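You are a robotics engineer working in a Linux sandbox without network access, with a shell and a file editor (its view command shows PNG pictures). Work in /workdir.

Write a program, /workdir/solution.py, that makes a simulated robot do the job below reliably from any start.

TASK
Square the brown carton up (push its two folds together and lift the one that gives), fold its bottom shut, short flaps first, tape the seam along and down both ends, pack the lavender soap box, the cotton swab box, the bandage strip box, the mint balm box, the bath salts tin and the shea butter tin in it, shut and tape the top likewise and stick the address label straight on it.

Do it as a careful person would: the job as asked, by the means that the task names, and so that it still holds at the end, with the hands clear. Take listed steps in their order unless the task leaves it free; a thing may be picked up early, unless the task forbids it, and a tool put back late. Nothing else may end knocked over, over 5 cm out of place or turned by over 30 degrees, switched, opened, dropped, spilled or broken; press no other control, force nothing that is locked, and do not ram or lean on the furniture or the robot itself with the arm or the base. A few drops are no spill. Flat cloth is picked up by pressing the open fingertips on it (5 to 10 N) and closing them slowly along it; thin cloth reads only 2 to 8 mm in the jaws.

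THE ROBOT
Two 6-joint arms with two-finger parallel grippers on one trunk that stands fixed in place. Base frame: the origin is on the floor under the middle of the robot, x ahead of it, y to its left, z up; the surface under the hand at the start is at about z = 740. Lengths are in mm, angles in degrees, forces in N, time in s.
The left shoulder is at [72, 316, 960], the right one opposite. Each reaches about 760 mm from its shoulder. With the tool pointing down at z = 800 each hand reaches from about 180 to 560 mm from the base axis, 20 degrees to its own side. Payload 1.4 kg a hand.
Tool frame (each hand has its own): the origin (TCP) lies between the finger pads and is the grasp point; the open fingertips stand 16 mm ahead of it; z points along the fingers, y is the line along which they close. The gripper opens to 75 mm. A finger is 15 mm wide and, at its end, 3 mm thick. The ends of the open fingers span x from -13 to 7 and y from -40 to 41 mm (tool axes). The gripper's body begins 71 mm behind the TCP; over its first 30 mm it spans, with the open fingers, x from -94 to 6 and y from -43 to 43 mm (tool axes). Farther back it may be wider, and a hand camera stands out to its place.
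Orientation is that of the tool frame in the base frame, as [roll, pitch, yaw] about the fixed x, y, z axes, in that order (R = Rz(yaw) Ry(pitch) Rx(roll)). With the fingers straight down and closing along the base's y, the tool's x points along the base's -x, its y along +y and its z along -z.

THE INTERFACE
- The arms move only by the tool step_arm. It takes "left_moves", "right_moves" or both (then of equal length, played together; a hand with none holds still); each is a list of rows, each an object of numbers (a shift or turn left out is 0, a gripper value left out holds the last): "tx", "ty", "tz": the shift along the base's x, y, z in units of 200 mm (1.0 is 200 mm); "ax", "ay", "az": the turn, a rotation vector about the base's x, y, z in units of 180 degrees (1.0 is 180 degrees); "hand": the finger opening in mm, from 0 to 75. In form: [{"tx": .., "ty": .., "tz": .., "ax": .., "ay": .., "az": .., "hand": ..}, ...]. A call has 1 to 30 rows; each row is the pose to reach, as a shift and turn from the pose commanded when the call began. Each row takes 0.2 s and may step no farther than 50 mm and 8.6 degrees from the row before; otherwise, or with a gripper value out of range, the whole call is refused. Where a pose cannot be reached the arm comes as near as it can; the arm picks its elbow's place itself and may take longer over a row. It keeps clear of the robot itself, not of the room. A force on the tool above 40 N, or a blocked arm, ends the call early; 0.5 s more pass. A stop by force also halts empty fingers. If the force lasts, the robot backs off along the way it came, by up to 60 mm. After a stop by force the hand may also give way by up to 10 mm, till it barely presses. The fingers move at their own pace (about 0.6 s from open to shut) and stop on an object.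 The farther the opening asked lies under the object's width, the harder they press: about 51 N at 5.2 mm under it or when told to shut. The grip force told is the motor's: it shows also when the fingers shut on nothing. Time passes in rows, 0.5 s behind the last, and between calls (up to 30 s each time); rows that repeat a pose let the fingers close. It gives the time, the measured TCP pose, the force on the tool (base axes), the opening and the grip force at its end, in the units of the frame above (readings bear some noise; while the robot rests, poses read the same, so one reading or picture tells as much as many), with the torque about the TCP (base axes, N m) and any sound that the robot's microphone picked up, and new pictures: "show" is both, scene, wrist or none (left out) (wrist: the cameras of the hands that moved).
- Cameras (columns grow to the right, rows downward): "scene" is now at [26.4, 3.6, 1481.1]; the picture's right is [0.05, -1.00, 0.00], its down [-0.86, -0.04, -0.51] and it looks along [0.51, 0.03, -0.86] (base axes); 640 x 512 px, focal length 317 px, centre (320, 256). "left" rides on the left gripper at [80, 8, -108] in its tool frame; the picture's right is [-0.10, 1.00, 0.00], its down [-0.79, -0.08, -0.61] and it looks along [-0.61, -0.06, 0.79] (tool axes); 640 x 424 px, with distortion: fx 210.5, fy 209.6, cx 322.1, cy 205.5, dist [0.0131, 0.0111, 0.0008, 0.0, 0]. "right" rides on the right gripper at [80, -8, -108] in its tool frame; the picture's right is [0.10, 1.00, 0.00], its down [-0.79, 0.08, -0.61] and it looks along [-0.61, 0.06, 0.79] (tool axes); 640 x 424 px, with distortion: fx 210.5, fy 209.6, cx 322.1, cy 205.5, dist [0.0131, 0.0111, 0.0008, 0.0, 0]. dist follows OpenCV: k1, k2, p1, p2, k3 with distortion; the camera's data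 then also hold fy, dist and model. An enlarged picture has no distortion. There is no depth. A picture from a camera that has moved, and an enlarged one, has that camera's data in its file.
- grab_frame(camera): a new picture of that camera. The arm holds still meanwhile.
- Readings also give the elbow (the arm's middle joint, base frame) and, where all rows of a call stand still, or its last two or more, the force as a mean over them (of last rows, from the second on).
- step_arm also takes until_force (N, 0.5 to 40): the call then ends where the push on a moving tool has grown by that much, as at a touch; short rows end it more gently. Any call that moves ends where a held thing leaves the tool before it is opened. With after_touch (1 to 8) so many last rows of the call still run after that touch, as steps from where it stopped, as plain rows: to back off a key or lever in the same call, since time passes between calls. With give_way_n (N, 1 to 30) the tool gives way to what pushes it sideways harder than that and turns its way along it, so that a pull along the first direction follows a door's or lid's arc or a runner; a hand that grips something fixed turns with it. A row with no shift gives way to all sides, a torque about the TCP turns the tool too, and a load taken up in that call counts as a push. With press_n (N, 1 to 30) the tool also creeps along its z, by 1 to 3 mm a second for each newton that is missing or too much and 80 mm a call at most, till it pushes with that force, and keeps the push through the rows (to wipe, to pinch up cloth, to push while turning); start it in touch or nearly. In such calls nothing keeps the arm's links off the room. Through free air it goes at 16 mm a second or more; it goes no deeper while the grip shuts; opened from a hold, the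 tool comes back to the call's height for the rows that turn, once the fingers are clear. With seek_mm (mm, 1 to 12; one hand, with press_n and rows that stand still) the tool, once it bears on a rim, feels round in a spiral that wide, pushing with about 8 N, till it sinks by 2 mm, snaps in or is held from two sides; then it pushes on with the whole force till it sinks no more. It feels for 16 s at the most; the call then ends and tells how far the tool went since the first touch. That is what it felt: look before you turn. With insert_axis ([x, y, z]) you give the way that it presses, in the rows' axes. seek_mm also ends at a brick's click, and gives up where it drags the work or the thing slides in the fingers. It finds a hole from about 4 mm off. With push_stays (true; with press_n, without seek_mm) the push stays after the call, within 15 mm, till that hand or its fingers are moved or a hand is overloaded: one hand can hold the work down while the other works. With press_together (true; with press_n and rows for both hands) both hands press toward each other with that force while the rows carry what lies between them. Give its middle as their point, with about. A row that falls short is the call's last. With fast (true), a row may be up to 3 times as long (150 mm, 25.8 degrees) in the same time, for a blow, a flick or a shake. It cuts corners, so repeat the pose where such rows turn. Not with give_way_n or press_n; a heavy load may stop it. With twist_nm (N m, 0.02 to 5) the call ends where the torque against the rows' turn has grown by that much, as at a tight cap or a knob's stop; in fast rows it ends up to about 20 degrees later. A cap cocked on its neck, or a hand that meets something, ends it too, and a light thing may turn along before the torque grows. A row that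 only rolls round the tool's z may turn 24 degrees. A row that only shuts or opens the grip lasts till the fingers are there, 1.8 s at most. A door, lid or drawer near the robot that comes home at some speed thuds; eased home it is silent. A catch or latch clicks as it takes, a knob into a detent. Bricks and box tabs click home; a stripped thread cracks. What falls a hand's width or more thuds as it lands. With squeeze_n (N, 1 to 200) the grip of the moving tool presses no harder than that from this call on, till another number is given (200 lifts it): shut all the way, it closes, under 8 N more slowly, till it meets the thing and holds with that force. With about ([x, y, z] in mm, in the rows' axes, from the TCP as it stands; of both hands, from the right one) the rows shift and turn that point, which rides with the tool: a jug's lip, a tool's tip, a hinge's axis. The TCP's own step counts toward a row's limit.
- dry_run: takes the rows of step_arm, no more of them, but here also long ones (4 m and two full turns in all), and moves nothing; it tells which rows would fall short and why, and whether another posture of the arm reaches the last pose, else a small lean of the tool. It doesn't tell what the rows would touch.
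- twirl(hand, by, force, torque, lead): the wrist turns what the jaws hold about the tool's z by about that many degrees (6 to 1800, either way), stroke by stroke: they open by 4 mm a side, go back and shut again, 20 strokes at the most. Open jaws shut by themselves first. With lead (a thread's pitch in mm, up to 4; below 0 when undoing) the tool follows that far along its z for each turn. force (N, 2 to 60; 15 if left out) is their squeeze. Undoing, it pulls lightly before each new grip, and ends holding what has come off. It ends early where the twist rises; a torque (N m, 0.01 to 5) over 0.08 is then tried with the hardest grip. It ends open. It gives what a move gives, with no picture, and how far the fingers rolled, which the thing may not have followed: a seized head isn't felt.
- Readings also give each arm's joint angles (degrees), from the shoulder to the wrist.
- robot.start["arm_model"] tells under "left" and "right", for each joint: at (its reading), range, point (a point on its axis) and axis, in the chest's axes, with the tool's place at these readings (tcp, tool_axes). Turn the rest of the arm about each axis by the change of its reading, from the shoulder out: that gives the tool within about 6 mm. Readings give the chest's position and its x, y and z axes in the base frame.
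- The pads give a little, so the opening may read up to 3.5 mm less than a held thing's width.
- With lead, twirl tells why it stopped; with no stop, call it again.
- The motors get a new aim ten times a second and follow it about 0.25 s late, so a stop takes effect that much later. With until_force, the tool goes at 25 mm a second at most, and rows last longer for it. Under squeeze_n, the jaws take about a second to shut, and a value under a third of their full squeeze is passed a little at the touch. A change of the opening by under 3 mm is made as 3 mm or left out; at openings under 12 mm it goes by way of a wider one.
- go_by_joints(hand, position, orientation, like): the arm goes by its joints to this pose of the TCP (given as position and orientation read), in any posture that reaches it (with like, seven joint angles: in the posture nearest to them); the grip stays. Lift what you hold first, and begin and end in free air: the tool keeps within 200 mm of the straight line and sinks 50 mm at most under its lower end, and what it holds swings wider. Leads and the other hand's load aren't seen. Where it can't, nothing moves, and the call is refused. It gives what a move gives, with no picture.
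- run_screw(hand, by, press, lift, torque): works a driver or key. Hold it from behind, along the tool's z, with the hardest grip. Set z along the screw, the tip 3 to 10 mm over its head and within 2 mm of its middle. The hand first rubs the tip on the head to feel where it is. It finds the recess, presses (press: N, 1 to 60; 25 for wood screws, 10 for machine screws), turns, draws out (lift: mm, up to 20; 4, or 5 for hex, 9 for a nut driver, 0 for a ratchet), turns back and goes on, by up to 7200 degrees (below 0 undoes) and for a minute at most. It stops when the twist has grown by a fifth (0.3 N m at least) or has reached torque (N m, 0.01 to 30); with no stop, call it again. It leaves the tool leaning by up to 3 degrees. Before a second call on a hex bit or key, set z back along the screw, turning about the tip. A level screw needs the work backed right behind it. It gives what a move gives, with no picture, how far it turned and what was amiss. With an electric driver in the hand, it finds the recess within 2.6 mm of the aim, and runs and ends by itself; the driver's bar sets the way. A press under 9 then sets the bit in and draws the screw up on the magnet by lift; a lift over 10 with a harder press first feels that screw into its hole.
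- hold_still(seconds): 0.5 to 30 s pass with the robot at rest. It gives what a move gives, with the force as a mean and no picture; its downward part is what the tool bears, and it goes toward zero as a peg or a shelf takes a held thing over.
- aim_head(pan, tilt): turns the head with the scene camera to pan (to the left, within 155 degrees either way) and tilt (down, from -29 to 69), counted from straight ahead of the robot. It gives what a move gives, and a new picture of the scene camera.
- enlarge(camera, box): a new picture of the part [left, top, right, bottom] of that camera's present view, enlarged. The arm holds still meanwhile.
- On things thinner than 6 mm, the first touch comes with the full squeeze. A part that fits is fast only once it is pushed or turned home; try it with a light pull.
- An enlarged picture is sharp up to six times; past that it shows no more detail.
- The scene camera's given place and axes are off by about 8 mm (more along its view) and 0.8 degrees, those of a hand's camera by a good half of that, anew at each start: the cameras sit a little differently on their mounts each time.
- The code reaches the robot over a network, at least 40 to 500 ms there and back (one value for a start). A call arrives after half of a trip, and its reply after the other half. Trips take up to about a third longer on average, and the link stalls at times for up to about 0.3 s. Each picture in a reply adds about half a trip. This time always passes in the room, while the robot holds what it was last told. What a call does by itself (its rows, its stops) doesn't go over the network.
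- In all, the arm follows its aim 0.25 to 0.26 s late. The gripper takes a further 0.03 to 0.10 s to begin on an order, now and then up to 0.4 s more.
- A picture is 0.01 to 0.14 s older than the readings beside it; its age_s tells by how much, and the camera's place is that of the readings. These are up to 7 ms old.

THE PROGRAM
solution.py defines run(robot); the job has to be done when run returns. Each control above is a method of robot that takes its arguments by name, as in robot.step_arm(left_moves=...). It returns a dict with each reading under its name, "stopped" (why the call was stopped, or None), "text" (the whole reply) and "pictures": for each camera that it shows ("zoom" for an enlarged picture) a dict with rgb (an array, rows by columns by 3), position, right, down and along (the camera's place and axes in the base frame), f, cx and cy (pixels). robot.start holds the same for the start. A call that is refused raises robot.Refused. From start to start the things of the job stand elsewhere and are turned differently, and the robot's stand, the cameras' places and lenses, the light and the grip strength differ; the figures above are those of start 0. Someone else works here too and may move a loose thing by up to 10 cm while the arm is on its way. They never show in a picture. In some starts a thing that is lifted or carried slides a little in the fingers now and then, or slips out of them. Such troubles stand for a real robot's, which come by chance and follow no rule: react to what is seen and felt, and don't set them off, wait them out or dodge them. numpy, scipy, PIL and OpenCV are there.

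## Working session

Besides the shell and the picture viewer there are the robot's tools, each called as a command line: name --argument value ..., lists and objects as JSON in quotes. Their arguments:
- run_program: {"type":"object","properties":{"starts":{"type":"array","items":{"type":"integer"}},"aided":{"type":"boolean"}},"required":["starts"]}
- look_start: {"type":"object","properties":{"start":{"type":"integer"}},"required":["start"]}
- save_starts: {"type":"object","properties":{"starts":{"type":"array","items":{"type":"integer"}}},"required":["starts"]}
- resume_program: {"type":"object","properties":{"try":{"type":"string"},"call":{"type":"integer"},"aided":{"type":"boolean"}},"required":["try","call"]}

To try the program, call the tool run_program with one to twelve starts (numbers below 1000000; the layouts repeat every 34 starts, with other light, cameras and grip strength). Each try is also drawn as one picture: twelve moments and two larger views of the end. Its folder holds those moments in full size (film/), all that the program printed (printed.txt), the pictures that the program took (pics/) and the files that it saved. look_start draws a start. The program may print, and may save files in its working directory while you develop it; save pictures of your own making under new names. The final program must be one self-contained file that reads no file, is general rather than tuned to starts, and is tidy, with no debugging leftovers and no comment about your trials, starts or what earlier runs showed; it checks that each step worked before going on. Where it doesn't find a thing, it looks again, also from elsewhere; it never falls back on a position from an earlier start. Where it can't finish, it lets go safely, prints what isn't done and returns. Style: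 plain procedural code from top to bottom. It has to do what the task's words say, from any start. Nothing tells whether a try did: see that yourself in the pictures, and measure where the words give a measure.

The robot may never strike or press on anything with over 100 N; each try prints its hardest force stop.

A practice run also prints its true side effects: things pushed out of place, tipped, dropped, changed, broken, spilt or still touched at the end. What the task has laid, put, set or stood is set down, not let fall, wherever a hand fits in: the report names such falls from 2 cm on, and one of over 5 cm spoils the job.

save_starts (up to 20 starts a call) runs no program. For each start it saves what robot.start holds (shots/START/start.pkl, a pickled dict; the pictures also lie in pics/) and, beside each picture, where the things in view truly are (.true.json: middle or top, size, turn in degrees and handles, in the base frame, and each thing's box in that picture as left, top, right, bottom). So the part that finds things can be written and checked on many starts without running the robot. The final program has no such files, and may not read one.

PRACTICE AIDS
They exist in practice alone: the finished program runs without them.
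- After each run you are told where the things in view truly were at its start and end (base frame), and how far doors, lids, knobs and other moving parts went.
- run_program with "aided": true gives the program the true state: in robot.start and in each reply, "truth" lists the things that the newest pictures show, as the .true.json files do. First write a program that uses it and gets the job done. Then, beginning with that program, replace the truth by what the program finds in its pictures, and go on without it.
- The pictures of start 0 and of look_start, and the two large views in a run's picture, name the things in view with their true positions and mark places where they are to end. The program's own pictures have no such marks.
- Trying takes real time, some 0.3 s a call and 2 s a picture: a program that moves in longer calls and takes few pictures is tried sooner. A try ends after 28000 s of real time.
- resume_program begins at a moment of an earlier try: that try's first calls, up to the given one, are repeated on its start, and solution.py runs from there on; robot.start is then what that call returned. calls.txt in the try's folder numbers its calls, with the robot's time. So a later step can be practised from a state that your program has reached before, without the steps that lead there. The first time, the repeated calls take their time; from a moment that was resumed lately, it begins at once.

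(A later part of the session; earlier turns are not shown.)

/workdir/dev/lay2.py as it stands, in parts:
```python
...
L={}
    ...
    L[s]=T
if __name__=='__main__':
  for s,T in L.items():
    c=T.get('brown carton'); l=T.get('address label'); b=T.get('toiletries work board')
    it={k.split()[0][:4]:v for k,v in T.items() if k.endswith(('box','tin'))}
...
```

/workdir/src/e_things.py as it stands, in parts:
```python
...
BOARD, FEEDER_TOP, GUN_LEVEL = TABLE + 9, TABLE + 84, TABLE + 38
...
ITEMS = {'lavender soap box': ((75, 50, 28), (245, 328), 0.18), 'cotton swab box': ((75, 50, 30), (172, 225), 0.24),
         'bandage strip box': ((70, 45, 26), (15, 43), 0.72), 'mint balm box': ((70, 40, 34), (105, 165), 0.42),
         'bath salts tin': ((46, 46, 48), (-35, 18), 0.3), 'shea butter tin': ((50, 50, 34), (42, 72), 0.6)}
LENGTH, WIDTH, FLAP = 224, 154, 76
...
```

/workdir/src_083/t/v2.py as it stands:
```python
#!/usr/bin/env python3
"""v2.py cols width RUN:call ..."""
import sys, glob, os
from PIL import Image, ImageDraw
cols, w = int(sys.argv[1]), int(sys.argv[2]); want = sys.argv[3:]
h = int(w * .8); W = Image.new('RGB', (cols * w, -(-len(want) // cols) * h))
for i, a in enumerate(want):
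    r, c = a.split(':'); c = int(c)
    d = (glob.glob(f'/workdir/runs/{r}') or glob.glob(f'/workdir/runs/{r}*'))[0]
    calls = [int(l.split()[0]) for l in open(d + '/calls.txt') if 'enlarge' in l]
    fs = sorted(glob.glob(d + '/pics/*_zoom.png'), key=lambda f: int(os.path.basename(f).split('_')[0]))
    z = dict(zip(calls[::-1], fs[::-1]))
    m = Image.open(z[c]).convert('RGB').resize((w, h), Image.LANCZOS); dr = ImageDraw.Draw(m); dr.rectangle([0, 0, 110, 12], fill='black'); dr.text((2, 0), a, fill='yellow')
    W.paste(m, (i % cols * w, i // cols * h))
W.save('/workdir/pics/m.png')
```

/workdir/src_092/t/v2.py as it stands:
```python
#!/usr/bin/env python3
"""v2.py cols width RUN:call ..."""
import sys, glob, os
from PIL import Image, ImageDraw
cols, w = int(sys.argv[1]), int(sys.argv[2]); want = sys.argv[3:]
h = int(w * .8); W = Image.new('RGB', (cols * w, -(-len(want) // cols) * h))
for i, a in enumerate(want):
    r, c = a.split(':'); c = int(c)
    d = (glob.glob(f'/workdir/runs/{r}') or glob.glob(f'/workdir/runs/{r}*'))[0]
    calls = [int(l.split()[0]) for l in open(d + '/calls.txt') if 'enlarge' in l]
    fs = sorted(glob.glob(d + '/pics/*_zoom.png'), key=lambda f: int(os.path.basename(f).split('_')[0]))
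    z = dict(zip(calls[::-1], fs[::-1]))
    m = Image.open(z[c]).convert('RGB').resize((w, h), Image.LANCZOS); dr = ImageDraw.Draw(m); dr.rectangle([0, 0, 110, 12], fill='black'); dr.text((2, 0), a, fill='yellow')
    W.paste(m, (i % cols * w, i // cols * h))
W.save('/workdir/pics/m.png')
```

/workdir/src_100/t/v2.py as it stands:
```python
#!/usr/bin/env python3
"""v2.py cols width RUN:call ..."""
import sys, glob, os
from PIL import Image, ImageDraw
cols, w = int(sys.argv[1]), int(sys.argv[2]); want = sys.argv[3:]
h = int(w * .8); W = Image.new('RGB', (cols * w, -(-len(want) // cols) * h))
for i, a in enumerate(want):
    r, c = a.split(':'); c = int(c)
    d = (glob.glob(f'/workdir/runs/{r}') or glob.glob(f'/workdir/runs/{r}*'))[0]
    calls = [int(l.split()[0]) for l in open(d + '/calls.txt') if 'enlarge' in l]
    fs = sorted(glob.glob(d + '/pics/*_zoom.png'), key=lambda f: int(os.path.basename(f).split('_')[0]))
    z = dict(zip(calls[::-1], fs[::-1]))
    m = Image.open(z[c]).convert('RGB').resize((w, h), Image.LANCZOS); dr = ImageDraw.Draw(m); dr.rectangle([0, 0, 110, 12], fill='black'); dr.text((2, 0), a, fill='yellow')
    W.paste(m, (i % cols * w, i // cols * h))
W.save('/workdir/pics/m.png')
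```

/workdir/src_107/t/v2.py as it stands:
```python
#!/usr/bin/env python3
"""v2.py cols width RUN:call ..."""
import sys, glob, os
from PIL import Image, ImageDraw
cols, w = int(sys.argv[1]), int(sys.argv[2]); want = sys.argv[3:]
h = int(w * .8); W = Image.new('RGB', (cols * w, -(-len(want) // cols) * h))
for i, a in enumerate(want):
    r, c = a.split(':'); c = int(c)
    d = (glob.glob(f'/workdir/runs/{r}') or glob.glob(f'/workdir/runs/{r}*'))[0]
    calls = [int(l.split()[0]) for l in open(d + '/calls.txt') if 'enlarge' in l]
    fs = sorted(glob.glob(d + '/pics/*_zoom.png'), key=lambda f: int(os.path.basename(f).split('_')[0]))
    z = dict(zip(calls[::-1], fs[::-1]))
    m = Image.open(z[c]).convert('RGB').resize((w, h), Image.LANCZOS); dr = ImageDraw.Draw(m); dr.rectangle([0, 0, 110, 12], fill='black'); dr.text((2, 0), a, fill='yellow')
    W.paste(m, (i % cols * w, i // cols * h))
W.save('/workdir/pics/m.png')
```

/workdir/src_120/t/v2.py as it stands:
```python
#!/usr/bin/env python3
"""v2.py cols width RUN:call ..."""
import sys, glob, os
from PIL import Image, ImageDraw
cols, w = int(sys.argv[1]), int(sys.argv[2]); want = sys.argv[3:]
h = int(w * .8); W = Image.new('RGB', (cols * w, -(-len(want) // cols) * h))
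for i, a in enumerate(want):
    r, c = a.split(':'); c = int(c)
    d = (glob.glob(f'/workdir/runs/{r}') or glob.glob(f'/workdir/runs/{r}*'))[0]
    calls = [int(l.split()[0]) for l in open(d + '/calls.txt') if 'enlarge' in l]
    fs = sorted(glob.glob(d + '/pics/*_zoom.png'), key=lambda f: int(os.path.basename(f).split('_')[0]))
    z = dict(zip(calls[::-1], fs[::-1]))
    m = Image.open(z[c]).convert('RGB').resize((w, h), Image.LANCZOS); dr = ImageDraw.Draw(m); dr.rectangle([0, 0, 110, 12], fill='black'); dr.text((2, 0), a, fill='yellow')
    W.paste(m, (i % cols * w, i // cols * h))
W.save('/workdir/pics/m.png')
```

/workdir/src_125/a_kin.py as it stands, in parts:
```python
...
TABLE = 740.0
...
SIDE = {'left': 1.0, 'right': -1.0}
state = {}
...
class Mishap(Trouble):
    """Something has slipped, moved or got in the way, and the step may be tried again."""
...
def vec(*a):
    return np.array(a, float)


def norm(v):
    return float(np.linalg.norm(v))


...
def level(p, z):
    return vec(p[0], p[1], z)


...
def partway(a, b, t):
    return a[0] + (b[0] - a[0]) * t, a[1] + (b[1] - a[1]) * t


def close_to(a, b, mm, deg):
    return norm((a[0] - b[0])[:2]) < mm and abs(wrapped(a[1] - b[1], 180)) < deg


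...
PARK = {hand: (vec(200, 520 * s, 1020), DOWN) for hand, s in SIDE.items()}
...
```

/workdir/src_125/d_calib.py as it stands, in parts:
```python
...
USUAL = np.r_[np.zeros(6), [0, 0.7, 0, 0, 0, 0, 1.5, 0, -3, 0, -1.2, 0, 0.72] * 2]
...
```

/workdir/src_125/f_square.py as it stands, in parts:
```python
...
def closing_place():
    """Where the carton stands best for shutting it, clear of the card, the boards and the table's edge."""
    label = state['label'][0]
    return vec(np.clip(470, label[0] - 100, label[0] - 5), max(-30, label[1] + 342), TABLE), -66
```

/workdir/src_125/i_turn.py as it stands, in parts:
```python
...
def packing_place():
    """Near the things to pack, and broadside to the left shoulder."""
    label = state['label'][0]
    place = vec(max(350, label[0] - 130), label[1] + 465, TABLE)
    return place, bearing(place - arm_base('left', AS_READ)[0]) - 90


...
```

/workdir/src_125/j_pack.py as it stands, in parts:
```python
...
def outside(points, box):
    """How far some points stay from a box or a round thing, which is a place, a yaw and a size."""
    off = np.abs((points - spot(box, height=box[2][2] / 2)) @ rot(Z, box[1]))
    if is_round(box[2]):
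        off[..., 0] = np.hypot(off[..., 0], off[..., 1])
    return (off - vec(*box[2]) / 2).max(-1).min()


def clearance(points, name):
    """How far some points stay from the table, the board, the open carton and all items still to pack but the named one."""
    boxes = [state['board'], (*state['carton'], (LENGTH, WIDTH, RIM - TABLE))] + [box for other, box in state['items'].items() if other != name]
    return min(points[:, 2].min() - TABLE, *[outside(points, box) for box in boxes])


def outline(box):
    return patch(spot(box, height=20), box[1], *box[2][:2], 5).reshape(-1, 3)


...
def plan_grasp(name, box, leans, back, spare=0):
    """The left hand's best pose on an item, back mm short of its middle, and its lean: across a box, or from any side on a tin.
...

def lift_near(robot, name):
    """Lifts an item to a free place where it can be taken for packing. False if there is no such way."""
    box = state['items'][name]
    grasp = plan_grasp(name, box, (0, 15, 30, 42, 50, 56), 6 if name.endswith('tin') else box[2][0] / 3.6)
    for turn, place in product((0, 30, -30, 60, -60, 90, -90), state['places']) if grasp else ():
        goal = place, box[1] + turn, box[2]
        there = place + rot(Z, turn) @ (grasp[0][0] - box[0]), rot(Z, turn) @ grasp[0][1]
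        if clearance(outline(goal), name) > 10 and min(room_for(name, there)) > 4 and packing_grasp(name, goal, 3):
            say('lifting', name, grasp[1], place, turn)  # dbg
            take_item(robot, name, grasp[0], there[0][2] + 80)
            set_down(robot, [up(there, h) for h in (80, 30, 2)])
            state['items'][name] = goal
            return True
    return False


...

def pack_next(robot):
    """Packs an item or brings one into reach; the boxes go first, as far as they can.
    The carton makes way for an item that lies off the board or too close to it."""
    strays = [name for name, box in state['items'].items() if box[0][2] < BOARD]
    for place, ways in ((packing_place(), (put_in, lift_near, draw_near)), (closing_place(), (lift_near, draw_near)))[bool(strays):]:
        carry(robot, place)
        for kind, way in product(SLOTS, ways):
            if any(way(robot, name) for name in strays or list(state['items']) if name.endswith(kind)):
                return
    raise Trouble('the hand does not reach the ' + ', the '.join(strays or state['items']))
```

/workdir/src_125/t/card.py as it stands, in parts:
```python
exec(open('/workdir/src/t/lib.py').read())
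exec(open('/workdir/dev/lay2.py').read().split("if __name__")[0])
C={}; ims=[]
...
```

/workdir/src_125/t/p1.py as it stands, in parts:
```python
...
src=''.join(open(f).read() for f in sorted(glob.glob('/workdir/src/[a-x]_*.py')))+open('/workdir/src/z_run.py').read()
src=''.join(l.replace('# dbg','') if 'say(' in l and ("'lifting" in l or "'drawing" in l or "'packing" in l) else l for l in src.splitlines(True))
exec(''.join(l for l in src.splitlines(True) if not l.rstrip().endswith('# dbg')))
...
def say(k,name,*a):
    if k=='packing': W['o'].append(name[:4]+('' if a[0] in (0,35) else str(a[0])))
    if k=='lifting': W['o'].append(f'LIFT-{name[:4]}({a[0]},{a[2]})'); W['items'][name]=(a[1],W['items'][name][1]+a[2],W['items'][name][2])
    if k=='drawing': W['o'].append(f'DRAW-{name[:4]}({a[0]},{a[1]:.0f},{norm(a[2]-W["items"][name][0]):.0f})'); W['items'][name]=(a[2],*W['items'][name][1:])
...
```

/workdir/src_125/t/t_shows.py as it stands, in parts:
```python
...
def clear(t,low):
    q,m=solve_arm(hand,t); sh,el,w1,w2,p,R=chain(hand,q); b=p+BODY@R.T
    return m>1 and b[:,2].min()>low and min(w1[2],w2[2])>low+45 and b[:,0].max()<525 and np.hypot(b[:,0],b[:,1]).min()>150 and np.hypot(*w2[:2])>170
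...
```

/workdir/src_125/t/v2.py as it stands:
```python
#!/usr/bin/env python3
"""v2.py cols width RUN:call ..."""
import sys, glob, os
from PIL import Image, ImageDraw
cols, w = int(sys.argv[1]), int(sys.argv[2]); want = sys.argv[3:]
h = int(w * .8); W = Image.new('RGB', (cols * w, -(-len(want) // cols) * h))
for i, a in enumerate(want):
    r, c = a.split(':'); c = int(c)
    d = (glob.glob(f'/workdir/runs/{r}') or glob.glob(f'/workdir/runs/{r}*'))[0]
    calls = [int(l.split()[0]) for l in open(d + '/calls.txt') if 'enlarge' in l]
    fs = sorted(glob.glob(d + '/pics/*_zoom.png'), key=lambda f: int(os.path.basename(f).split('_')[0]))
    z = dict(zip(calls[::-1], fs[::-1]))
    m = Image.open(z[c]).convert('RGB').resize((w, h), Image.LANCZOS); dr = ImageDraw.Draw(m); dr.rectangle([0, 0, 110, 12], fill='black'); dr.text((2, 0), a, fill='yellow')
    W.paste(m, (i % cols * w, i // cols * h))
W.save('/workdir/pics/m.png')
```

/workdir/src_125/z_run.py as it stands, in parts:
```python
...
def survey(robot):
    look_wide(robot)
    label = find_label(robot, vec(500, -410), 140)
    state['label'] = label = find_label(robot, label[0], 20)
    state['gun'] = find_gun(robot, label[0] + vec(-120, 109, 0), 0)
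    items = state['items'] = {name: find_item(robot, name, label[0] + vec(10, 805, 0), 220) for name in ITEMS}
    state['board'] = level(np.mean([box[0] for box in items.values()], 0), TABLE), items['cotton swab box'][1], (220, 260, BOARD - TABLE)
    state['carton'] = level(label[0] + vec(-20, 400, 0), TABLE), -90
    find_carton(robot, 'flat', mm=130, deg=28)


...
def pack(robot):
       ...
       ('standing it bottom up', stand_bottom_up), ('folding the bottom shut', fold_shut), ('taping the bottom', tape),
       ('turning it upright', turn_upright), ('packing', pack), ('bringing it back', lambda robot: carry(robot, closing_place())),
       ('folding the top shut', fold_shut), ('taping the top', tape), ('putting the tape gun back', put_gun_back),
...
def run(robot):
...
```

```bash
cd /workdir; cat > src/t/p2.py <<'EOF'
"""offline packing plan with one slipped item: p2.py srcdir layouts nrandom"""
import sys, glob, time
D=sys.argv[1]
src=''.join(open(f).read() for f in sorted(glob.glob(f'/workdir/{D}/[a-x]_*.py')))+open(f'/workdir/{D}/z_run.py').read()
src=''.join(l.replace('# dbg','') if 'say(' in l and ("'lifting" in l or "'drawing" in l or "'packing" in l) else l for l in src.splitlines(True))
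exec(''.join(l for l in src.splitlines(True) if not l.rstrip().endswith('# dbg')))
exec(open('/workdir/dev/lay2.py').read().split("if __name__")[0])
W={}
def say(k,name,*a):
    W['kind']=k
    if k=='packing': W['o'].append(name[:4]+('' if a[0] in (0,35) else str(a[0])))
    if k=='lifting': W['o'].append(f'LIFT-{name[:4]}({a[0]},{a[2]})'); W['items'][name]=(a[1],W['items'][name][1]+a[2],W['items'][name][2])
    if k=='drawing': W['o'].append(f'DRAW-{name[:4]}({a[0]},{a[1]:.0f},{norm(a[3]-W["items"][name][0]):.0f})'); W['items'][name]=(level(a[3],a[3][2]),*W['items'][name][1:])
move=lead=grip=park=look=find_carton=let_go=lambda *a,**k:None
def carry(r,goal,*a):
    if not close_to(state['carton'],goal,1,1):
        for n,b in state['items'].items():
            d=min(outside(outline(b),(*partway(state['carton'],goal,t),(LENGTH,WIDTH,170))) for t in np.linspace(0,1,8))
            if d<8 and b[0][2]<BOARD and goal[1]!=-66: W['o'].append(f'TROUBLE-HIT {n} {d:.0f}')
    state['carton']=goal
def take_item(r,name,*a): state['item']=name
def set_down(r,way,*a):
    name=state['item']
    if W['slip']==name and W['kind']=='packing':
        W['slip']=None; a,b,c=ITEMS[name][0]; lab=state['label'][0]
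        while True:
            size=[(a,b,c),(a,b,c),(a,c,b),(b,c,a)][rng.integers(4)] if a!=b else [(a,b,c),(a,c,b)][rng.integers(2)]
            p=W['items'][name][0]+rng.uniform(0,0.8)*(state['carton'][0]-W['items'][name][0])+rng.normal(0,55,3)
            box=level(p,BOARD),rng.uniform(0,180),size
            on=outside(level(p,TABLE+4),state['board'])<0
            if not on: box=level(p,TABLE),*box[1:]
            if p[0]>lab[0]-205 and p[1]<lab[1]+940 and clearance(outline(box),name)>1 and (on or outside(outline(box)*vec(1,1,0)+(TABLE+4)*Z,state['board'])>-3): break
        W['items'][name]=box; W['o'].append(f'slip-{name[:4]}{box[0].round()}{size}{box[1]:.0f}'); W['slipped']=True
        raise Mishap('slip')
def find_again(r,name):
    if W.pop('slipped',0): state['carton']=closing_place()
    state['items'][name]=W['items'][name]
find_item=lambda r,name,*a:W['items'][name]
pose=lambda h:PARK[h]
print_=print; print=lambda *a:None
def case(nk):
    global rng
    n,k=nk; rng=np.random.default_rng(100*n+k)
    T=L[n]; l=T['address label']; lab=vec(*l['centre']),l['yaw']+90
    state.clear(); state.update(errors={h:USUAL[6:19] for h in SIDE},label=lab,doubted=(Z,0)); state['carton']=packing_place()
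    W.clear(); W.update(o=[],items={k:(level(T[k]['centre'],BOARD),T[k]['yaw'],ITEMS[k][0]) for k in ITEMS},slip=list(ITEMS)[k%6] if k>=0 else None)
    t=time.time(); state['board']=level(np.mean([T[k]['centre'] for k in ITEMS],0),TABLE),T['cotton swab box']['yaw'],(220,260,9)
    try: pack(None)
    except Trouble as e: W['o'].append('TROUBLE '+str(e))
    return n,k,' '.join(W['o']),time.time()-t
if __name__=='__main__':
    from multiprocessing import Pool
    jobs=[(n,k) for n in (range(34) if sys.argv[2]=='all' else map(int,sys.argv[2].split(','))) for k in range(int(sys.argv[3]))]
    with Pool(2) as p: out=p.map(case,jobs,1)
    bad=[o for o in out if 'TROUBLE' in o[2]]
    for o in (out if len(sys.argv)>4 else bad): print_(o[0],o[1],o[2][o[2].find('slip'):][:170],f'{o[3]:.0f}s')
    print_(len(bad),'of',len(out),'longest',max(o[3] for o in out))
EOF
cp -r src src_126; export OMP_NUM_THREADS=1 OPENBLAS_NUM_THREADS=1; time timeout 560 python3 src/t/p2.py src_126 all 6
```

```text
8 1 slip-cott[523.  51. 740.](75, 50, 30)135 TROUBLE the hand does not reach the cotton swab box 0s
15 1 slip-cott[446.  79. 740.](50, 30, 75)75 TROUBLE the hand does not reach the cotton swab box 0s
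23 0 slip-lave[383. 304. 740.](75, 50, 28)69 TROUBLE the hand does not reach the lavender soap box 0s
26 1 slip-cott[588. 234. 740.](75, 50, 30)113 TROUBLE the hand does not reach the cotton swab box 0s
26 2 slip-band[426. 327. 740.](45, 26, 70)159 TROUBLE the hand does not reach the bandage strip box 0s
26 4 slip-bath[502. 286. 740.](46, 46, 48)121 TROUBLE the hand does not reach the bath salts tin 2s
26 5 slip-shea[511. 348. 740.](50, 34, 50)78 TROUBLE the hand does not reach the shea butter tin 1s
27 0 slip-lave[531.  78. 740.](50, 28, 75)75 TROUBLE the hand does not reach the lavender soap box 0s
33 0 slip-lave[601.  41. 740.](75, 50, 28)154 TROUBLE the hand does not reach the lavender soap box 0s
9 of 204 longest 3.740976095199585
real	1m55.055s
user	3m0.772s
sys	0m0.368s
```

```bash
cd /workdir; python3 - <<'EOF'
p='/workdir/src/j_pack.py'
s=open(p).read()
a=s.index('def pack_next(robot):')
s=s[:a]+'''def in_the_way(box):
    """Whether an item lies off the board, where the carton passes on its way to the packing place."""
    cartons = [(*partway(closing_place(), packing_place(), t), (LENGTH, WIDTH, FLAP)) for t in (0, 0.5, 1)]
    return box[0][2] < BOARD and any(outside(outline(box), carton) < 30 for carton in cartons)


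def pack_next(robot):
    """Packs an item or brings one into reach; the boxes go first, as far as they can.
    The carton makes way for an item that lies on its path or too close to it."""
    strays = [name for name, box in state['items'].items() if in_the_way(box)]
'''+s[s.index('    for place, ways in ((packing_place(), (put_in'):]
open(p,'w').write(s)
EOF
export OMP_NUM_THREADS=1 OPENBLAS_NUM_THREADS=1; time timeout 560 python3 src/t/p2.py src all 6
```

```text
8 1 slip-cott[523.  51. 740.](75, 50, 30)135 TROUBLE the hand does not reach the cotton swab box 0s
15 1 slip-cott[446.  79. 740.](50, 30, 75)75 TROUBLE the hand does not reach the cotton swab box 0s
23 0 slip-lave[383. 304. 740.](75, 50, 28)69 TROUBLE the hand does not reach the lavender soap box 1s
26 1 slip-cott[588. 234. 740.](75, 50, 30)113 TROUBLE the hand does not reach the cotton swab box 0s
26 4 slip-bath[502. 286. 740.](46, 46, 48)121 TROUBLE the hand does not reach the bath salts tin 1s
27 0 slip-lave[531.  78. 740.](50, 28, 75)75 TROUBLE the hand does not reach the lavender soap box 0s
33 0 slip-lave[601.  41. 740.](75, 50, 28)154 TROUBLE the hand does not reach the lavender soap box 0s
7 of 204 longest 3.6635189056396484
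real	1m49.788s
user	2m50.694s
sys	0m0.262s
```

```bash
cd /workdir; python3 - <<'EOF'
p='/workdir/src/j_pack.py'
s=open(p).read()
old=s[s.index('def lift_near(robot, name):'):s.index('        goal = place, box[1] + turn, box[2]')]
new='''def lift_near(robot, name):
    """Lifts an item to a free place where it can be taken for packing. False if there is no such way.
    From off the board, that place may lie farther out, which calls for more lean."""
    box, leans = state['items'][name], (0, 15, 30, 42, 50, 56)
    grasps = (plan_grasp(name, box, leans[first:], 6 if name.endswith('tin') else box[2][0] / 3.6) for first in range(1 if box[0][2] == BOARD else 5))
    for grasp, turn, place in product(filter(None, grasps), (0, 30, -30, 60, -60, 90, -90), state['places']):
'''
open(p,'w').write(s.replace(old,new))
EOF
export OMP_NUM_THREADS=1 OPENBLAS_NUM_THREADS=1; time timeout 560 python3 src/t/p2.py src all 6;  timeout 400 python3 src/t/p2.py src 1,26,23 30
```

```text
8 1 slip-cott[523.  51. 740.](75, 50, 30)135 TROUBLE the hand does not reach the cotton swab box 0s
15 1 slip-cott[446.  79. 740.](50, 30, 75)75 TROUBLE the hand does not reach the cotton swab box 0s
27 0 slip-lave[531.  78. 740.](50, 28, 75)75 TROUBLE the hand does not reach the lavender soap box 0s
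33 0 slip-lave[601.  41. 740.](75, 50, 28)154 TROUBLE the hand does not reach the lavender soap box 1s
4 of 204 longest 4.357567310333252
0 of 90 longest 5.177643060684204
real	1m43.987s
user	2m56.079s
sys	0m0.268s
```

```bash
cd /workdir; cat > src/t/ver2.py <<'EOF'
"""ver2.py RUN : montages pics/v_pack.png, v_end.png, v_bottom.png, v_top.png"""
import sys, glob, os, subprocess, shutil
R = sys.argv[1]; sets = dict(pack=[], end=[], bottom=[], top=[])
for d in sorted(glob.glob(f'/workdir/runs/{R}_*')):
    if 'Stopped' in open(d + '/printed.txt').read(): continue
    lines = [l.split() for l in open(d + '/calls.txt')]
    z = [int(l[0]) for l in lines if 'enlarge' in l]; g = [int(l[0]) for l in lines if 'grab_frame' in l]; n = os.path.basename(d)
    tapes = [[c for c in z if c > a][1] for a in g if 40 <= min([c for c in z if c > a], default=0) - a <= 58 and not any(a < h < min(c for c in z if c > a) for h in g)]
    print(n, tapes)
    first_top = min(a for a in g if a > tapes[0] + 120)
    sets['pack'].append(f'{n}:{[c for c in z if c < first_top][-6]}'); sets['end'].append(f'{n}:{z[-2]}')
    sets['bottom'].append(f'{n}:{max(t for t in tapes if t < first_top)}'); sets['top'].append(f'{n}:{tapes[-1]}')
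for k, v in sets.items():
    subprocess.run(['python3', '/workdir/src/t/v2.py', '5' if len(v) == 10 else '3' if len(v) < 10 else '4', '400' if len(v) == 10 else '460', *v]); shutil.copy('/workdir/pics/m.png', f'/workdir/pics/v_{k}.png')
EOF
python3 src/t/ver2.py 126
```

```text
126_start5021 [224, 439]
126_start5022 [228, 480]
126_start5023 [226, 456]
126_start5025 [267, 522]
126_start5026 [227, 451]
126_start5027 [226, 477]
126_start5028 [226, 452]
126_start5029 [227, 481]
126_start5030 [234, 464]
```

View /workdir/pics/v_pack.png

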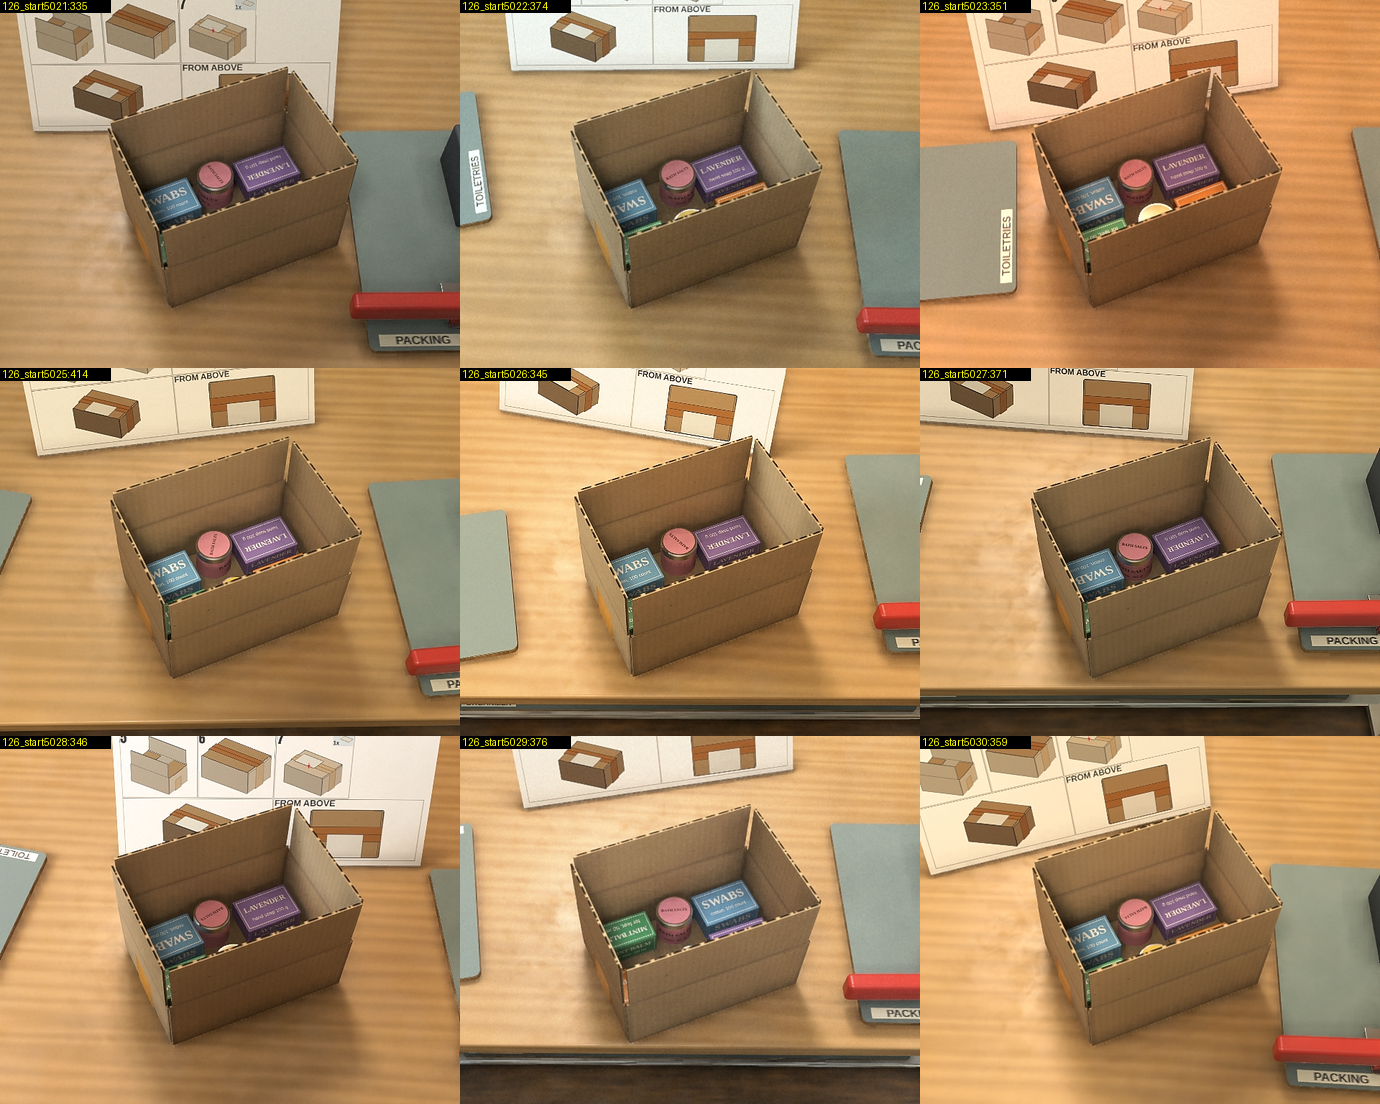

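View /workdir/pics/v_bottom.png

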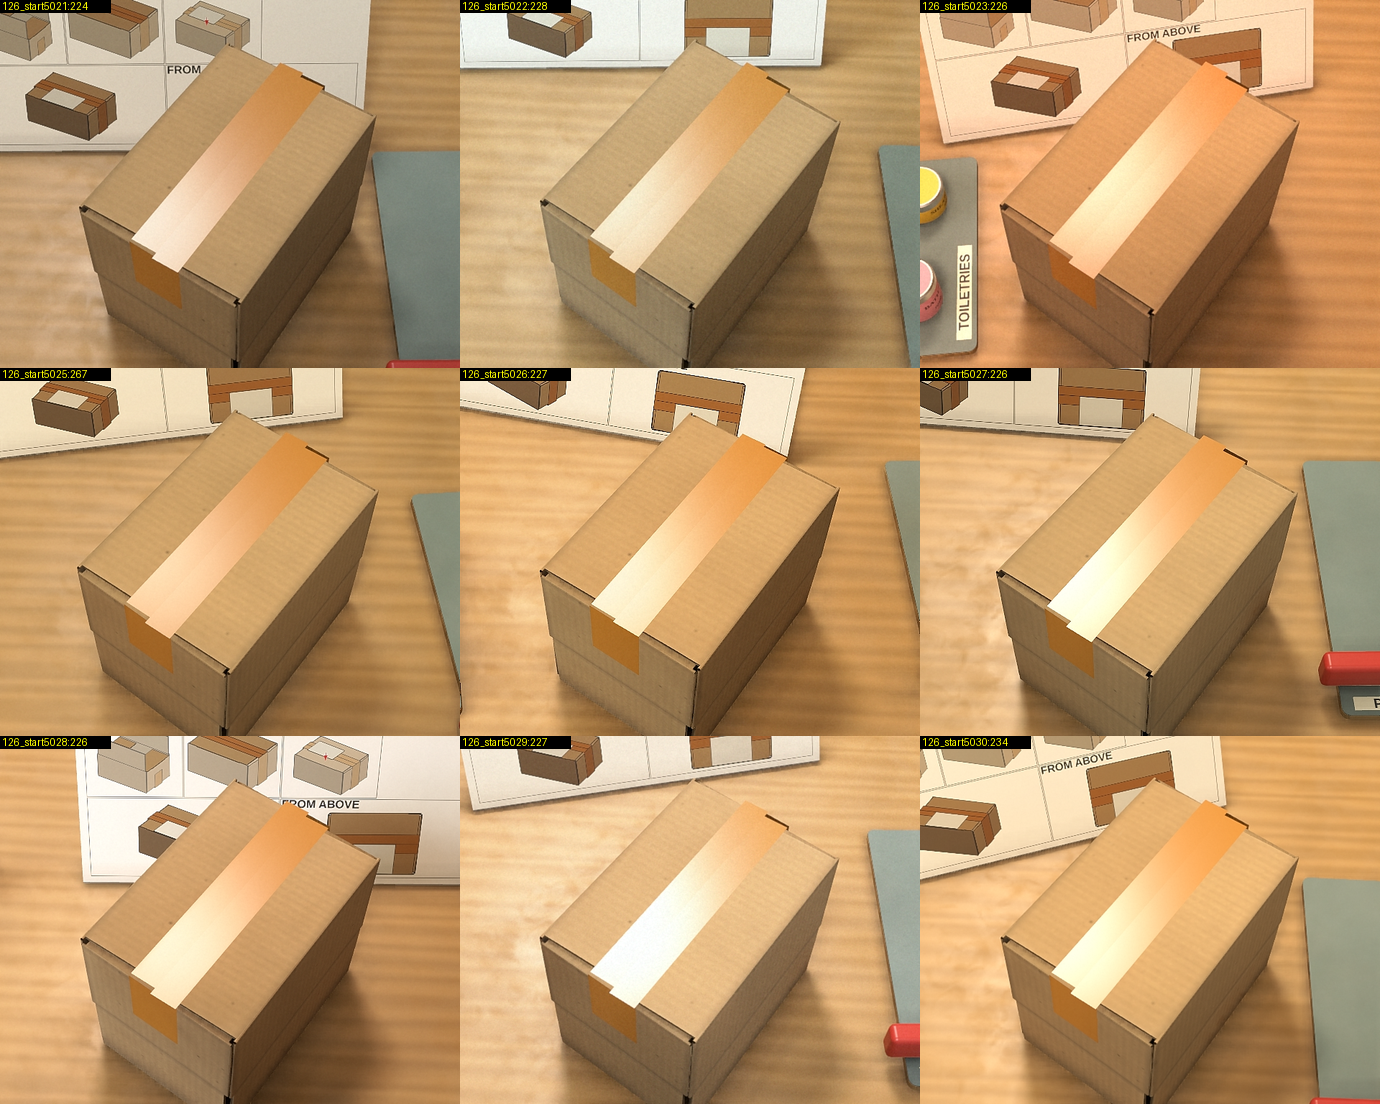

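View /workdir/pics/v_end.png

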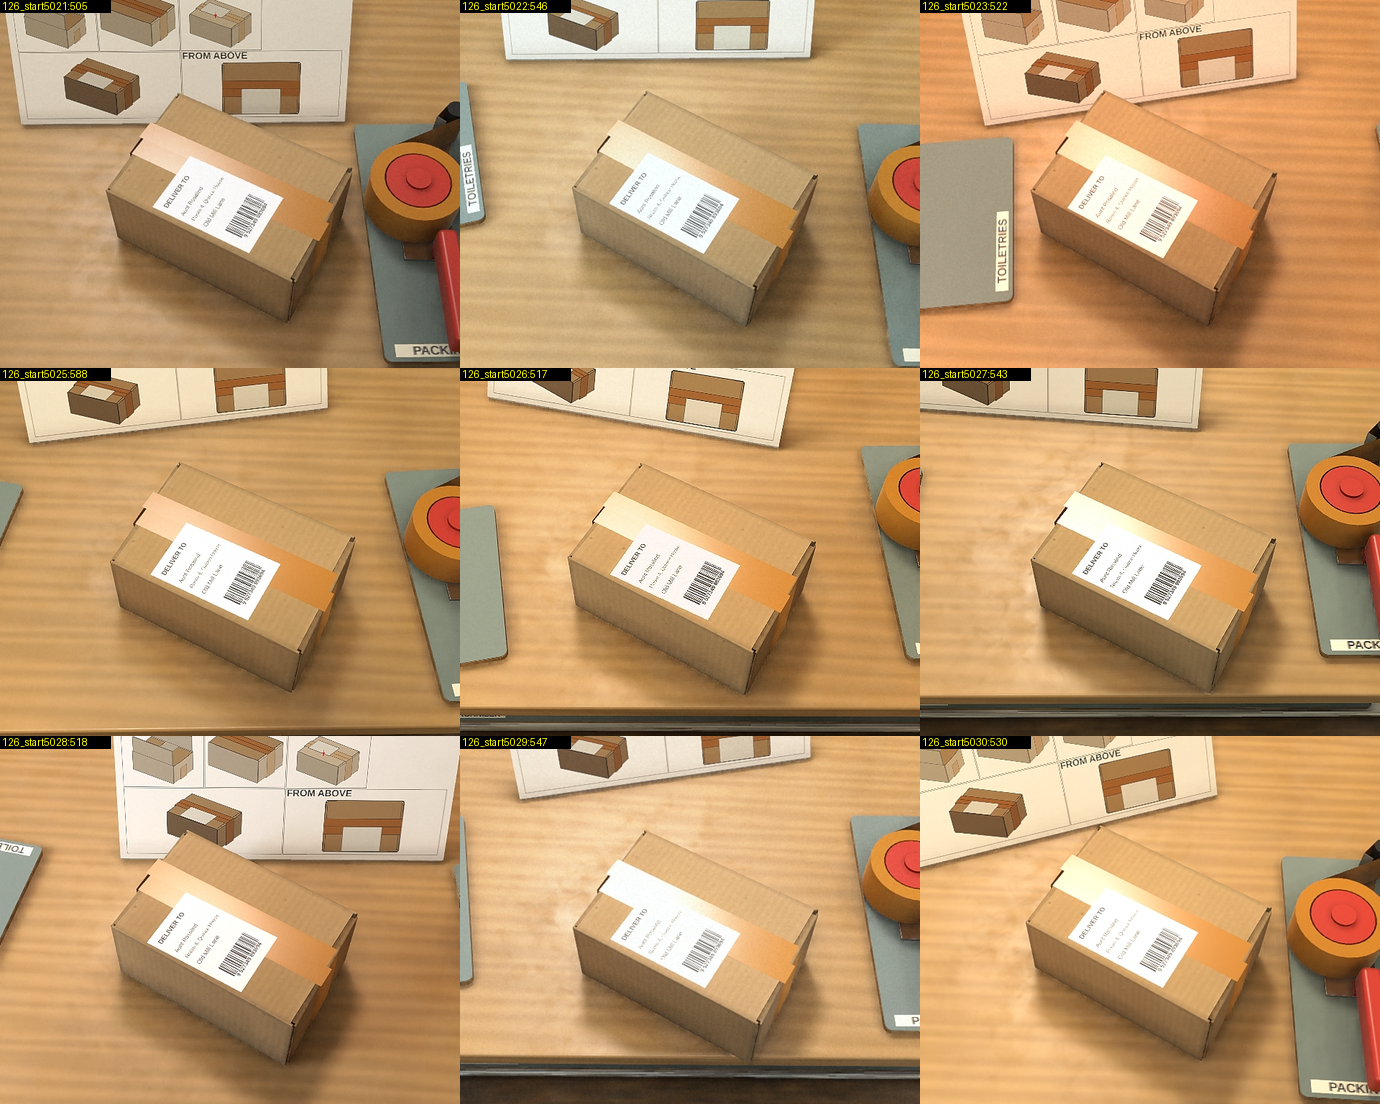

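```bash
cd /workdir; python3 src/mk.py final; python3 -m py_compile solution.py; diff final_126.py solution.py; awk '{ if (length($0) > m) m = length($0) } END { print m }' solution.py
```

```text
1383,1386c1383,1387
<     """Lifts an item to a free place where it can be taken for packing. False if there is no such way."""
<     box = state['items'][name]
<     grasp = plan_grasp(name, box, (0, 15, 30, 42, 50, 56), 6 if name.endswith('tin') else box[2][0] / 3.6)
<     for turn, place in product((0, 30, -30, 60, -60, 90, -90), state['places']) if grasp else ():
---
>     """Lifts an item to a free place where it can be taken for packing. False if there is no such way.
>     From off the board, that place may lie farther out, which calls for more lean."""
>     box, leans = state['items'][name], (0, 15, 30, 42, 50, 56)
>     grasps = (plan_grasp(name, box, leans[first:], 6 if name.endswith('tin') else box[2][0] / 3.6) for first in range(1 if box[0][2] == BOARD else 5))
>     for grasp, turn, place in product(filter(None, grasps), (0, 30, -30, 60, -60, 90, -90), state['places']):
1454a1456,1461
> def in_the_way(box):
>     """Whether an item lies off the board, where the carton passes on its way to the packing place."""
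>     cartons = [(*partway(closing_place(), packing_place(), t), (LENGTH, WIDTH, FLAP)) for t in (0, 0.5, 1)]
>     return box[0][2] < BOARD and any(outside(outline(box), carton) < 30 for carton in cartons)
> 
> 
1457,1458c1464,1465
<     The carton makes way for an item that lies off the board or too close to it."""
<     strays = [name for name, box in state['items'].items() if box[0][2] < BOARD]
---
>     The carton makes way for an item that lies on its path or too close to it."""
>     strays = [name for name, box in state['items'].items() if in_the_way(box)]
150
```

run_program --starts '[5024]'

```text
start 5024: the program ran to its end; ended at 1273 s after 568 calls; force stops 0; side effects: none; picture: runs/127_start5024/film.png
truly, at the start (base frame, mm): brown carton middle [484.0, 153.0, 742.0], turned -85.0 degrees; lavender soap box middle [746.0, 421.0, 763.0], turned -146.0 degrees; brown carton inside top [442.0, 150.0, 818.0], turned -85.0 degrees; cotton swab box middle [655.0, 359.0, 764.0], turned -146.0 degrees; bandage strip box middle [699.0, 491.0, 762.0], turned -146.0 degrees; mint balm box middle [607.0, 430.0, 766.0], turned -146.0 degrees; bath salts tin middle [654.0, 558.0, 773.0], turned -146.0 degrees; shea butter tin middle [563.0, 496.0, 766.0], turned -146.0 degrees; address label middle [566.0, -317.0, 824.0], turned -86.0 degrees; brown carton back bottom flap middle [409.0, -3.0, 751.0], turned to 0.0 degrees (shut 90.0, open 0.0); brown carton left bottom flap middle [399.0, 181.0, 748.0], turned to 0.0 degrees (shut 90.0, open 0.0); brown carton front bottom flap middle [398.0, 146.0, 742.0], turned to 0.0 degrees (shut 90.0, open 0.0); brown carton left wall middle [481.0, 188.0, 748.0], turned to 2.0 degrees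 (shut 90.0, open 0.0); brown carton back wall middle [495.0, 4.0, 751.0], turned to 178.0 degrees (shut 90.0, open 0.0); brown carton left top flap middle [563.0, 194.0, 748.0], turned to 0.0 degrees (shut 90.0, open 0.0); brown carton back top flap middle [582.0, 10.0, 751.0], turned to 0.0 degrees (shut 90.0, open 0.0)
truly, at the end (base frame, mm): brown carton middle [531.0, -6.0, 790.0], turned -121.0 degrees; lavender soap box middle [484.0, 98.0, 761.0], turned -121.0 degrees; brown carton inside top [465.0, 33.0, 748.0], turned -121.0 degrees; cotton swab box middle [472.0, -46.0, 762.0], turned 64.0 degrees; bandage strip box middle [410.0, -20.0, 760.0], turned 59.0 degrees; mint balm box middle [540.0, 66.0, 764.0], turned -120.0 degrees; address label middle [440.0, 53.0, 840.0], turned -31.0 degrees
truly, parts that move: brown carton back bottom flap turns from 90 (shut) to 0 (open) degrees: 0 at the start, -10.1 to 90.3 on the way, 90 at the end; brown carton left bottom flap turns from 90 (shut) to 0 (open) degrees: 0 at the start, 0 to 112.1 on the way, 89.7 at the end; brown carton front bottom flap turns from 90 (shut) to 0 (open) degrees: 0 at the start, -0.4 to 90.3 on the way, 90 at the end; brown carton left wall turns from 90 (shut) to 0 (open) degrees: 2 at the start, 2 to 135 on the way, 87.5 at the end; brown carton back wall turns from 90 (shut) to 0 (open) degrees: 178 at the start, 45 to 178 on the way, 92.5 at the end; brown carton left top flap turns from 90 (shut) to 0 (open) degrees: 0 at the start, 0 to 107.1 on the way, 89.9 at the end; brown carton back top flap turns from 90 (shut) to 0 (open) degrees: 0 at the start, -1.6 to 90.3 on the way, 90.3 at the end; brown carton front top flap turns from 90 (shut) to 0 (open) degrees: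 0 at the start, -10.7 to 90.3 on the way, 90.2 at the end
Mishap: the shea butter tin has been moved.
```

```bash
cd /workdir; cp solution.py final_127.py; cat src/mk.py; for d in runs/1[01][0-9]_*; do if [ -f $d/ck7.pkl ]; then s=${d##*start}; echo -n "$(basename $d):L$((s%34)) "; fi; done; echo; cat src/t/s.sh; grep -n "def skipped" -A22 src/y_dbg.py
```

```text
#!/usr/bin/env python3
"""mk.py final | mk.py [last=N] [quiet] [from=RUN_DIR:STAGE] [extra.py]"""
import sys, glob, base64, pickle, re, py_compile, os
os.chdir('/workdir/src')
args = sys.argv[1:]
parts = sorted(f for f in glob.glob('[a-x]_*.py'))
text = ''.join(open(f).read() for f in parts)
main = open('z_run.py').read()
if 'final' in args:
    text = ''.join(l for l in (text + main).splitlines(True) if not l.rstrip().endswith('# dbg'))
    text = text.rstrip() + '\n'
else:
    text += open('y_dbg.py').read() + main
    for a in args:
        if a.startswith('last='): text += f"\nDBG['last'] = {int(a[5:])}\n"
        elif a == 'quiet': text += "\nDBG['quiet'] = True\n"
        elif a.startswith('from='):
            d, i = a[5:].split(':')
            d = (glob.glob(f'/workdir/runs/{d}') or glob.glob(f'/workdir/runs/{d}*'))[0]
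            raw = open(f'{d}/ck{i}.pkl', 'rb').read()
            text += f"\nDBG['resume'] = {base64.b64encode(raw)!r}\n"
            print('resume', os.path.basename(d), 'call', pickle.loads(raw)['_call'])
        else: text += '\n' + open(a).read()
open('/workdir/solution.py', 'w').write(text)
py_compile.compile('/workdir/solution.py', doraise=True)
os.system('python3 -m pyflakes /workdir/solution.py 2>/dev/null')
100_start126:L24 100_start138:L2 100_start146:L10 100_start147:L11 100_start149:L13 106_start143:L7 106_start145:L9 106_start148:L12 106_start150:L14 106_start151:L15 106_start153:L17 106_start154:L18 106_start156:L20 107_start158:L22 107_start159:L23 107_start161:L25 107_start163:L27 107_start165:L29 107_start166:L30 107_start167:L31 107_start168:L32 118_start2041:L1 118_start3108:L14 
for d in /workdir/runs/$1*; do echo "=== $d"; grep -E "MISHAP|STOPPED|span|!! s|tape \[|lifting|drawing|drawn|#[0-9]+ label \[" $d/log.txt | cut -c1-150; done
100:def skipped(i, name):
101-    robot = DBG['robot']
102-    if i == 0 and 'resume' in DBG:
103-        saved = pickle.loads(base64.b64decode(DBG['resume']))
104-        DBG['first'], DBG['calls'] = saved.pop('_stage'), saved.pop('_call')
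105-        state.update(saved)
106-    pickle.dump(DBG['log'], open('truth.pkl', 'wb'))
107-    if i < DBG['first'] or i > DBG['last'] + 1:
108-        return True
109-    if i > DBG['first']:
110-        wait(robot, 0.5)
111-        saved = {k: v for k, v in state.items() if k != 'now'}
112-        saved['wide'] = {k: v for k, v in state['wide'].items() if k != 'rgb'}
113-        pickle.dump({**saved, '_stage': i, '_call': DBG['calls']}, open(f'ck{i}.pkl', 'wb'))
114-    say(f"== stage {i} {name} t={state['now']['t']:.0f}")
115-    return i > DBG['last']
116-
117-
118-def finished():
119-    look_wide(DBG['robot'])
120-    say('END', creases()); say('END', DBG['truth'].get('address label'), DBG['truth'].get('red tape gun'))
121-    DBG['out'].close()
122-    if DBG.get("blind"):
```

```bash
cd /workdir; echo "DBG['drop']={'lave':0.45,'band':0.4,'bath':0.45,'shea':0.35}" > src/x3.txt; python3 src/mk.py last=7 quiet from=118_start2041:7 x3.txt; python3 src/t/p2.py src 1 1 v
```

```text
resume 118_start2041 call 276
1 0 slip-lave[498. 262. 740.](50, 28, 75)177 lave DRAW-mint(14,30,114) mint DRAW-cott(14,50,157) cott28 shea 2s
0 of 1 longest 2.4882655143737793
```

resume_program --try "118_start2041" --call 276

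```text
start 2041: the program ran to its end; ended at 1445 s after 291 calls; force stops 0; side effects: none; picture: runs/128_start2041/film.png
truly, at the start (base frame, mm): brown carton middle [471.0, 85.0, 742.0], turned -90.0 degrees; lavender soap box middle [694.0, 523.0, 763.0], turned -75.0 degrees; brown carton inside top [428.0, 85.0, 818.0], turned -90.0 degrees; cotton swab box middle [724.0, 417.0, 764.0], turned -75.0 degrees; bandage strip box middle [612.0, 500.0, 762.0], turned -75.0 degrees; mint balm box middle [642.0, 394.0, 766.0], turned -75.0 degrees; bath salts tin middle [535.0, 479.0, 773.0], turned -75.0 degrees; shea butter tin middle [564.0, 373.0, 766.0], turned -75.0 degrees; address label middle [530.0, -398.0, 824.0], turned -90.0 degrees; brown carton back bottom flap middle [384.0, -65.0, 751.0], turned to 0.0 degrees (shut 90.0, open 0.0); brown carton front bottom flap middle [384.0, 85.0, 742.0], turned to 0.0 degrees (shut 90.0, open 0.0); brown carton left bottom flap middle [388.0, 120.0, 748.0], turned to 0.0 degrees (shut 90.0, open 0.0); brown carton back wall middle [470.0, -65.0, 751.0], turned to 178.0 degrees (shut 90.0, open 0.0); brown carton left wall middle [471.0, 120.0, 748.0], turned to 2.0 degrees (shut 90.0, open 0.0); brown carton back top flap middle [557.0, -65.0, 751.0], turned to 0.0 degrees (shut 90.0, open 0.0); brown carton front top flap middle [557.0, 85.0, 742.0], turned to 0.0 degrees (shut 90.0, open 0.0)
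truly, at the end (base frame, mm): brown carton middle [462.0, 25.0, 790.0], turned -126.0 degrees; lavender soap box middle [475.0, 96.0, 761.0], turned -126.0 degrees; brown carton inside top [400.0, 70.0, 748.0], turned -126.0 degrees; cotton swab box middle [422.0, 134.0, 762.0], turned -125.0 degrees; bandage strip box middle [397.0, -20.0, 760.0], turned -126.0 degrees; mint balm box middle [344.0, 18.0, 764.0], turned 56.0 degrees; bath salts tin middle [438.0, 39.0, 767.0], turned 133.0 degrees; shea butter tin middle [379.0, 73.0, 761.0], turned 133.0 degrees; address label middle [530.0, -398.0, 824.0], turned -90.0 degrees; red tape gun middle [397.0, -343.0, 778.0], turned -89.0 degrees; label feeder middle [556.0, -398.0, 786.0], turned -90.0 degrees
truly, parts that move: brown carton back bottom flap turns from 90 (shut) to 0 (open) degrees: 0 at the start, -10.5 to 90.3 on the way, 89.9 at the end; brown carton front bottom flap turns from 90 (shut) to 0 (open) degrees: 0 at the start, -0.9 to 90.3 on the way, 89.9 at the end; brown carton left bottom flap turns from 90 (shut) to 0 (open) degrees: 0 at the start, 0 to 111.9 on the way, 89.7 at the end; brown carton back wall turns from 90 (shut) to 0 (open) degrees: 178 at the start, 45 to 178 on the way, 92.3 at the end; brown carton left wall turns from 90 (shut) to 0 (open) degrees: 2 at the start, 2 to 135 on the way, 87.7 at the end; brown carton back top flap turns from 90 (shut) to 0 (open) degrees: 0 at the start, -1.3 to 3.3 on the way, -0.8 at the end; brown carton front top flap turns from 90 (shut) to 0 (open) degrees: 0 at the start, -10.5 to 3.3 on the way, 0.6 at the end; brown carton left top flap turns from 90 (shut) to 0 (open) degrees: 0 at the start, -0.5 to 4.1 on the way, -0.1 at the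 end
Mishap: practice drop.
Mishap: practice drop.
Mishap: practice drop.
Mishap: practice drop.
```

```bash
cd /workdir; cp final_127.py solution.py; grep -E "MISHAP|STOPPED|lifting|drawing|packing|saw .*(lave|band|bath|shea).*\(" runs/128_start2041/log.txt | cut -c1-150 | tail -50; cmp solution.py final_127.py && grep -c dbg solution.py
```

```text
#276 == stage 7 packing t=627
#282 packing bath salts tin 0 -80.00
#292 MISHAP practice drop
#317 drawing bandage strip box 14 30 90 [560.2 484.3 749]
#324 packing bandage strip box 35 114.48
#334 MISHAP practice drop
#359 packing bandage strip box 35 -22.44
#371 drawing lavender soap box 14 50 90 [533.9 476.7 749]
#395 packing lavender soap box 35 109.78
#405 MISHAP practice drop
#430 packing lavender soap box 35 -78.00
#442 drawing mint balm box 14 30 90 [560.2 484.3 749]
#449 packing mint balm box 42 74.69
#462 drawing cotton swab box 14 50 -90 [533.9 476.7 749]
#486 packing cotton swab box 35 103.81
#498 packing bath salts tin 0 -0.00
#510 packing shea butter tin 0 120.00
#520 MISHAP practice drop
#550 packing shea butter tin 0 20.00
0
```

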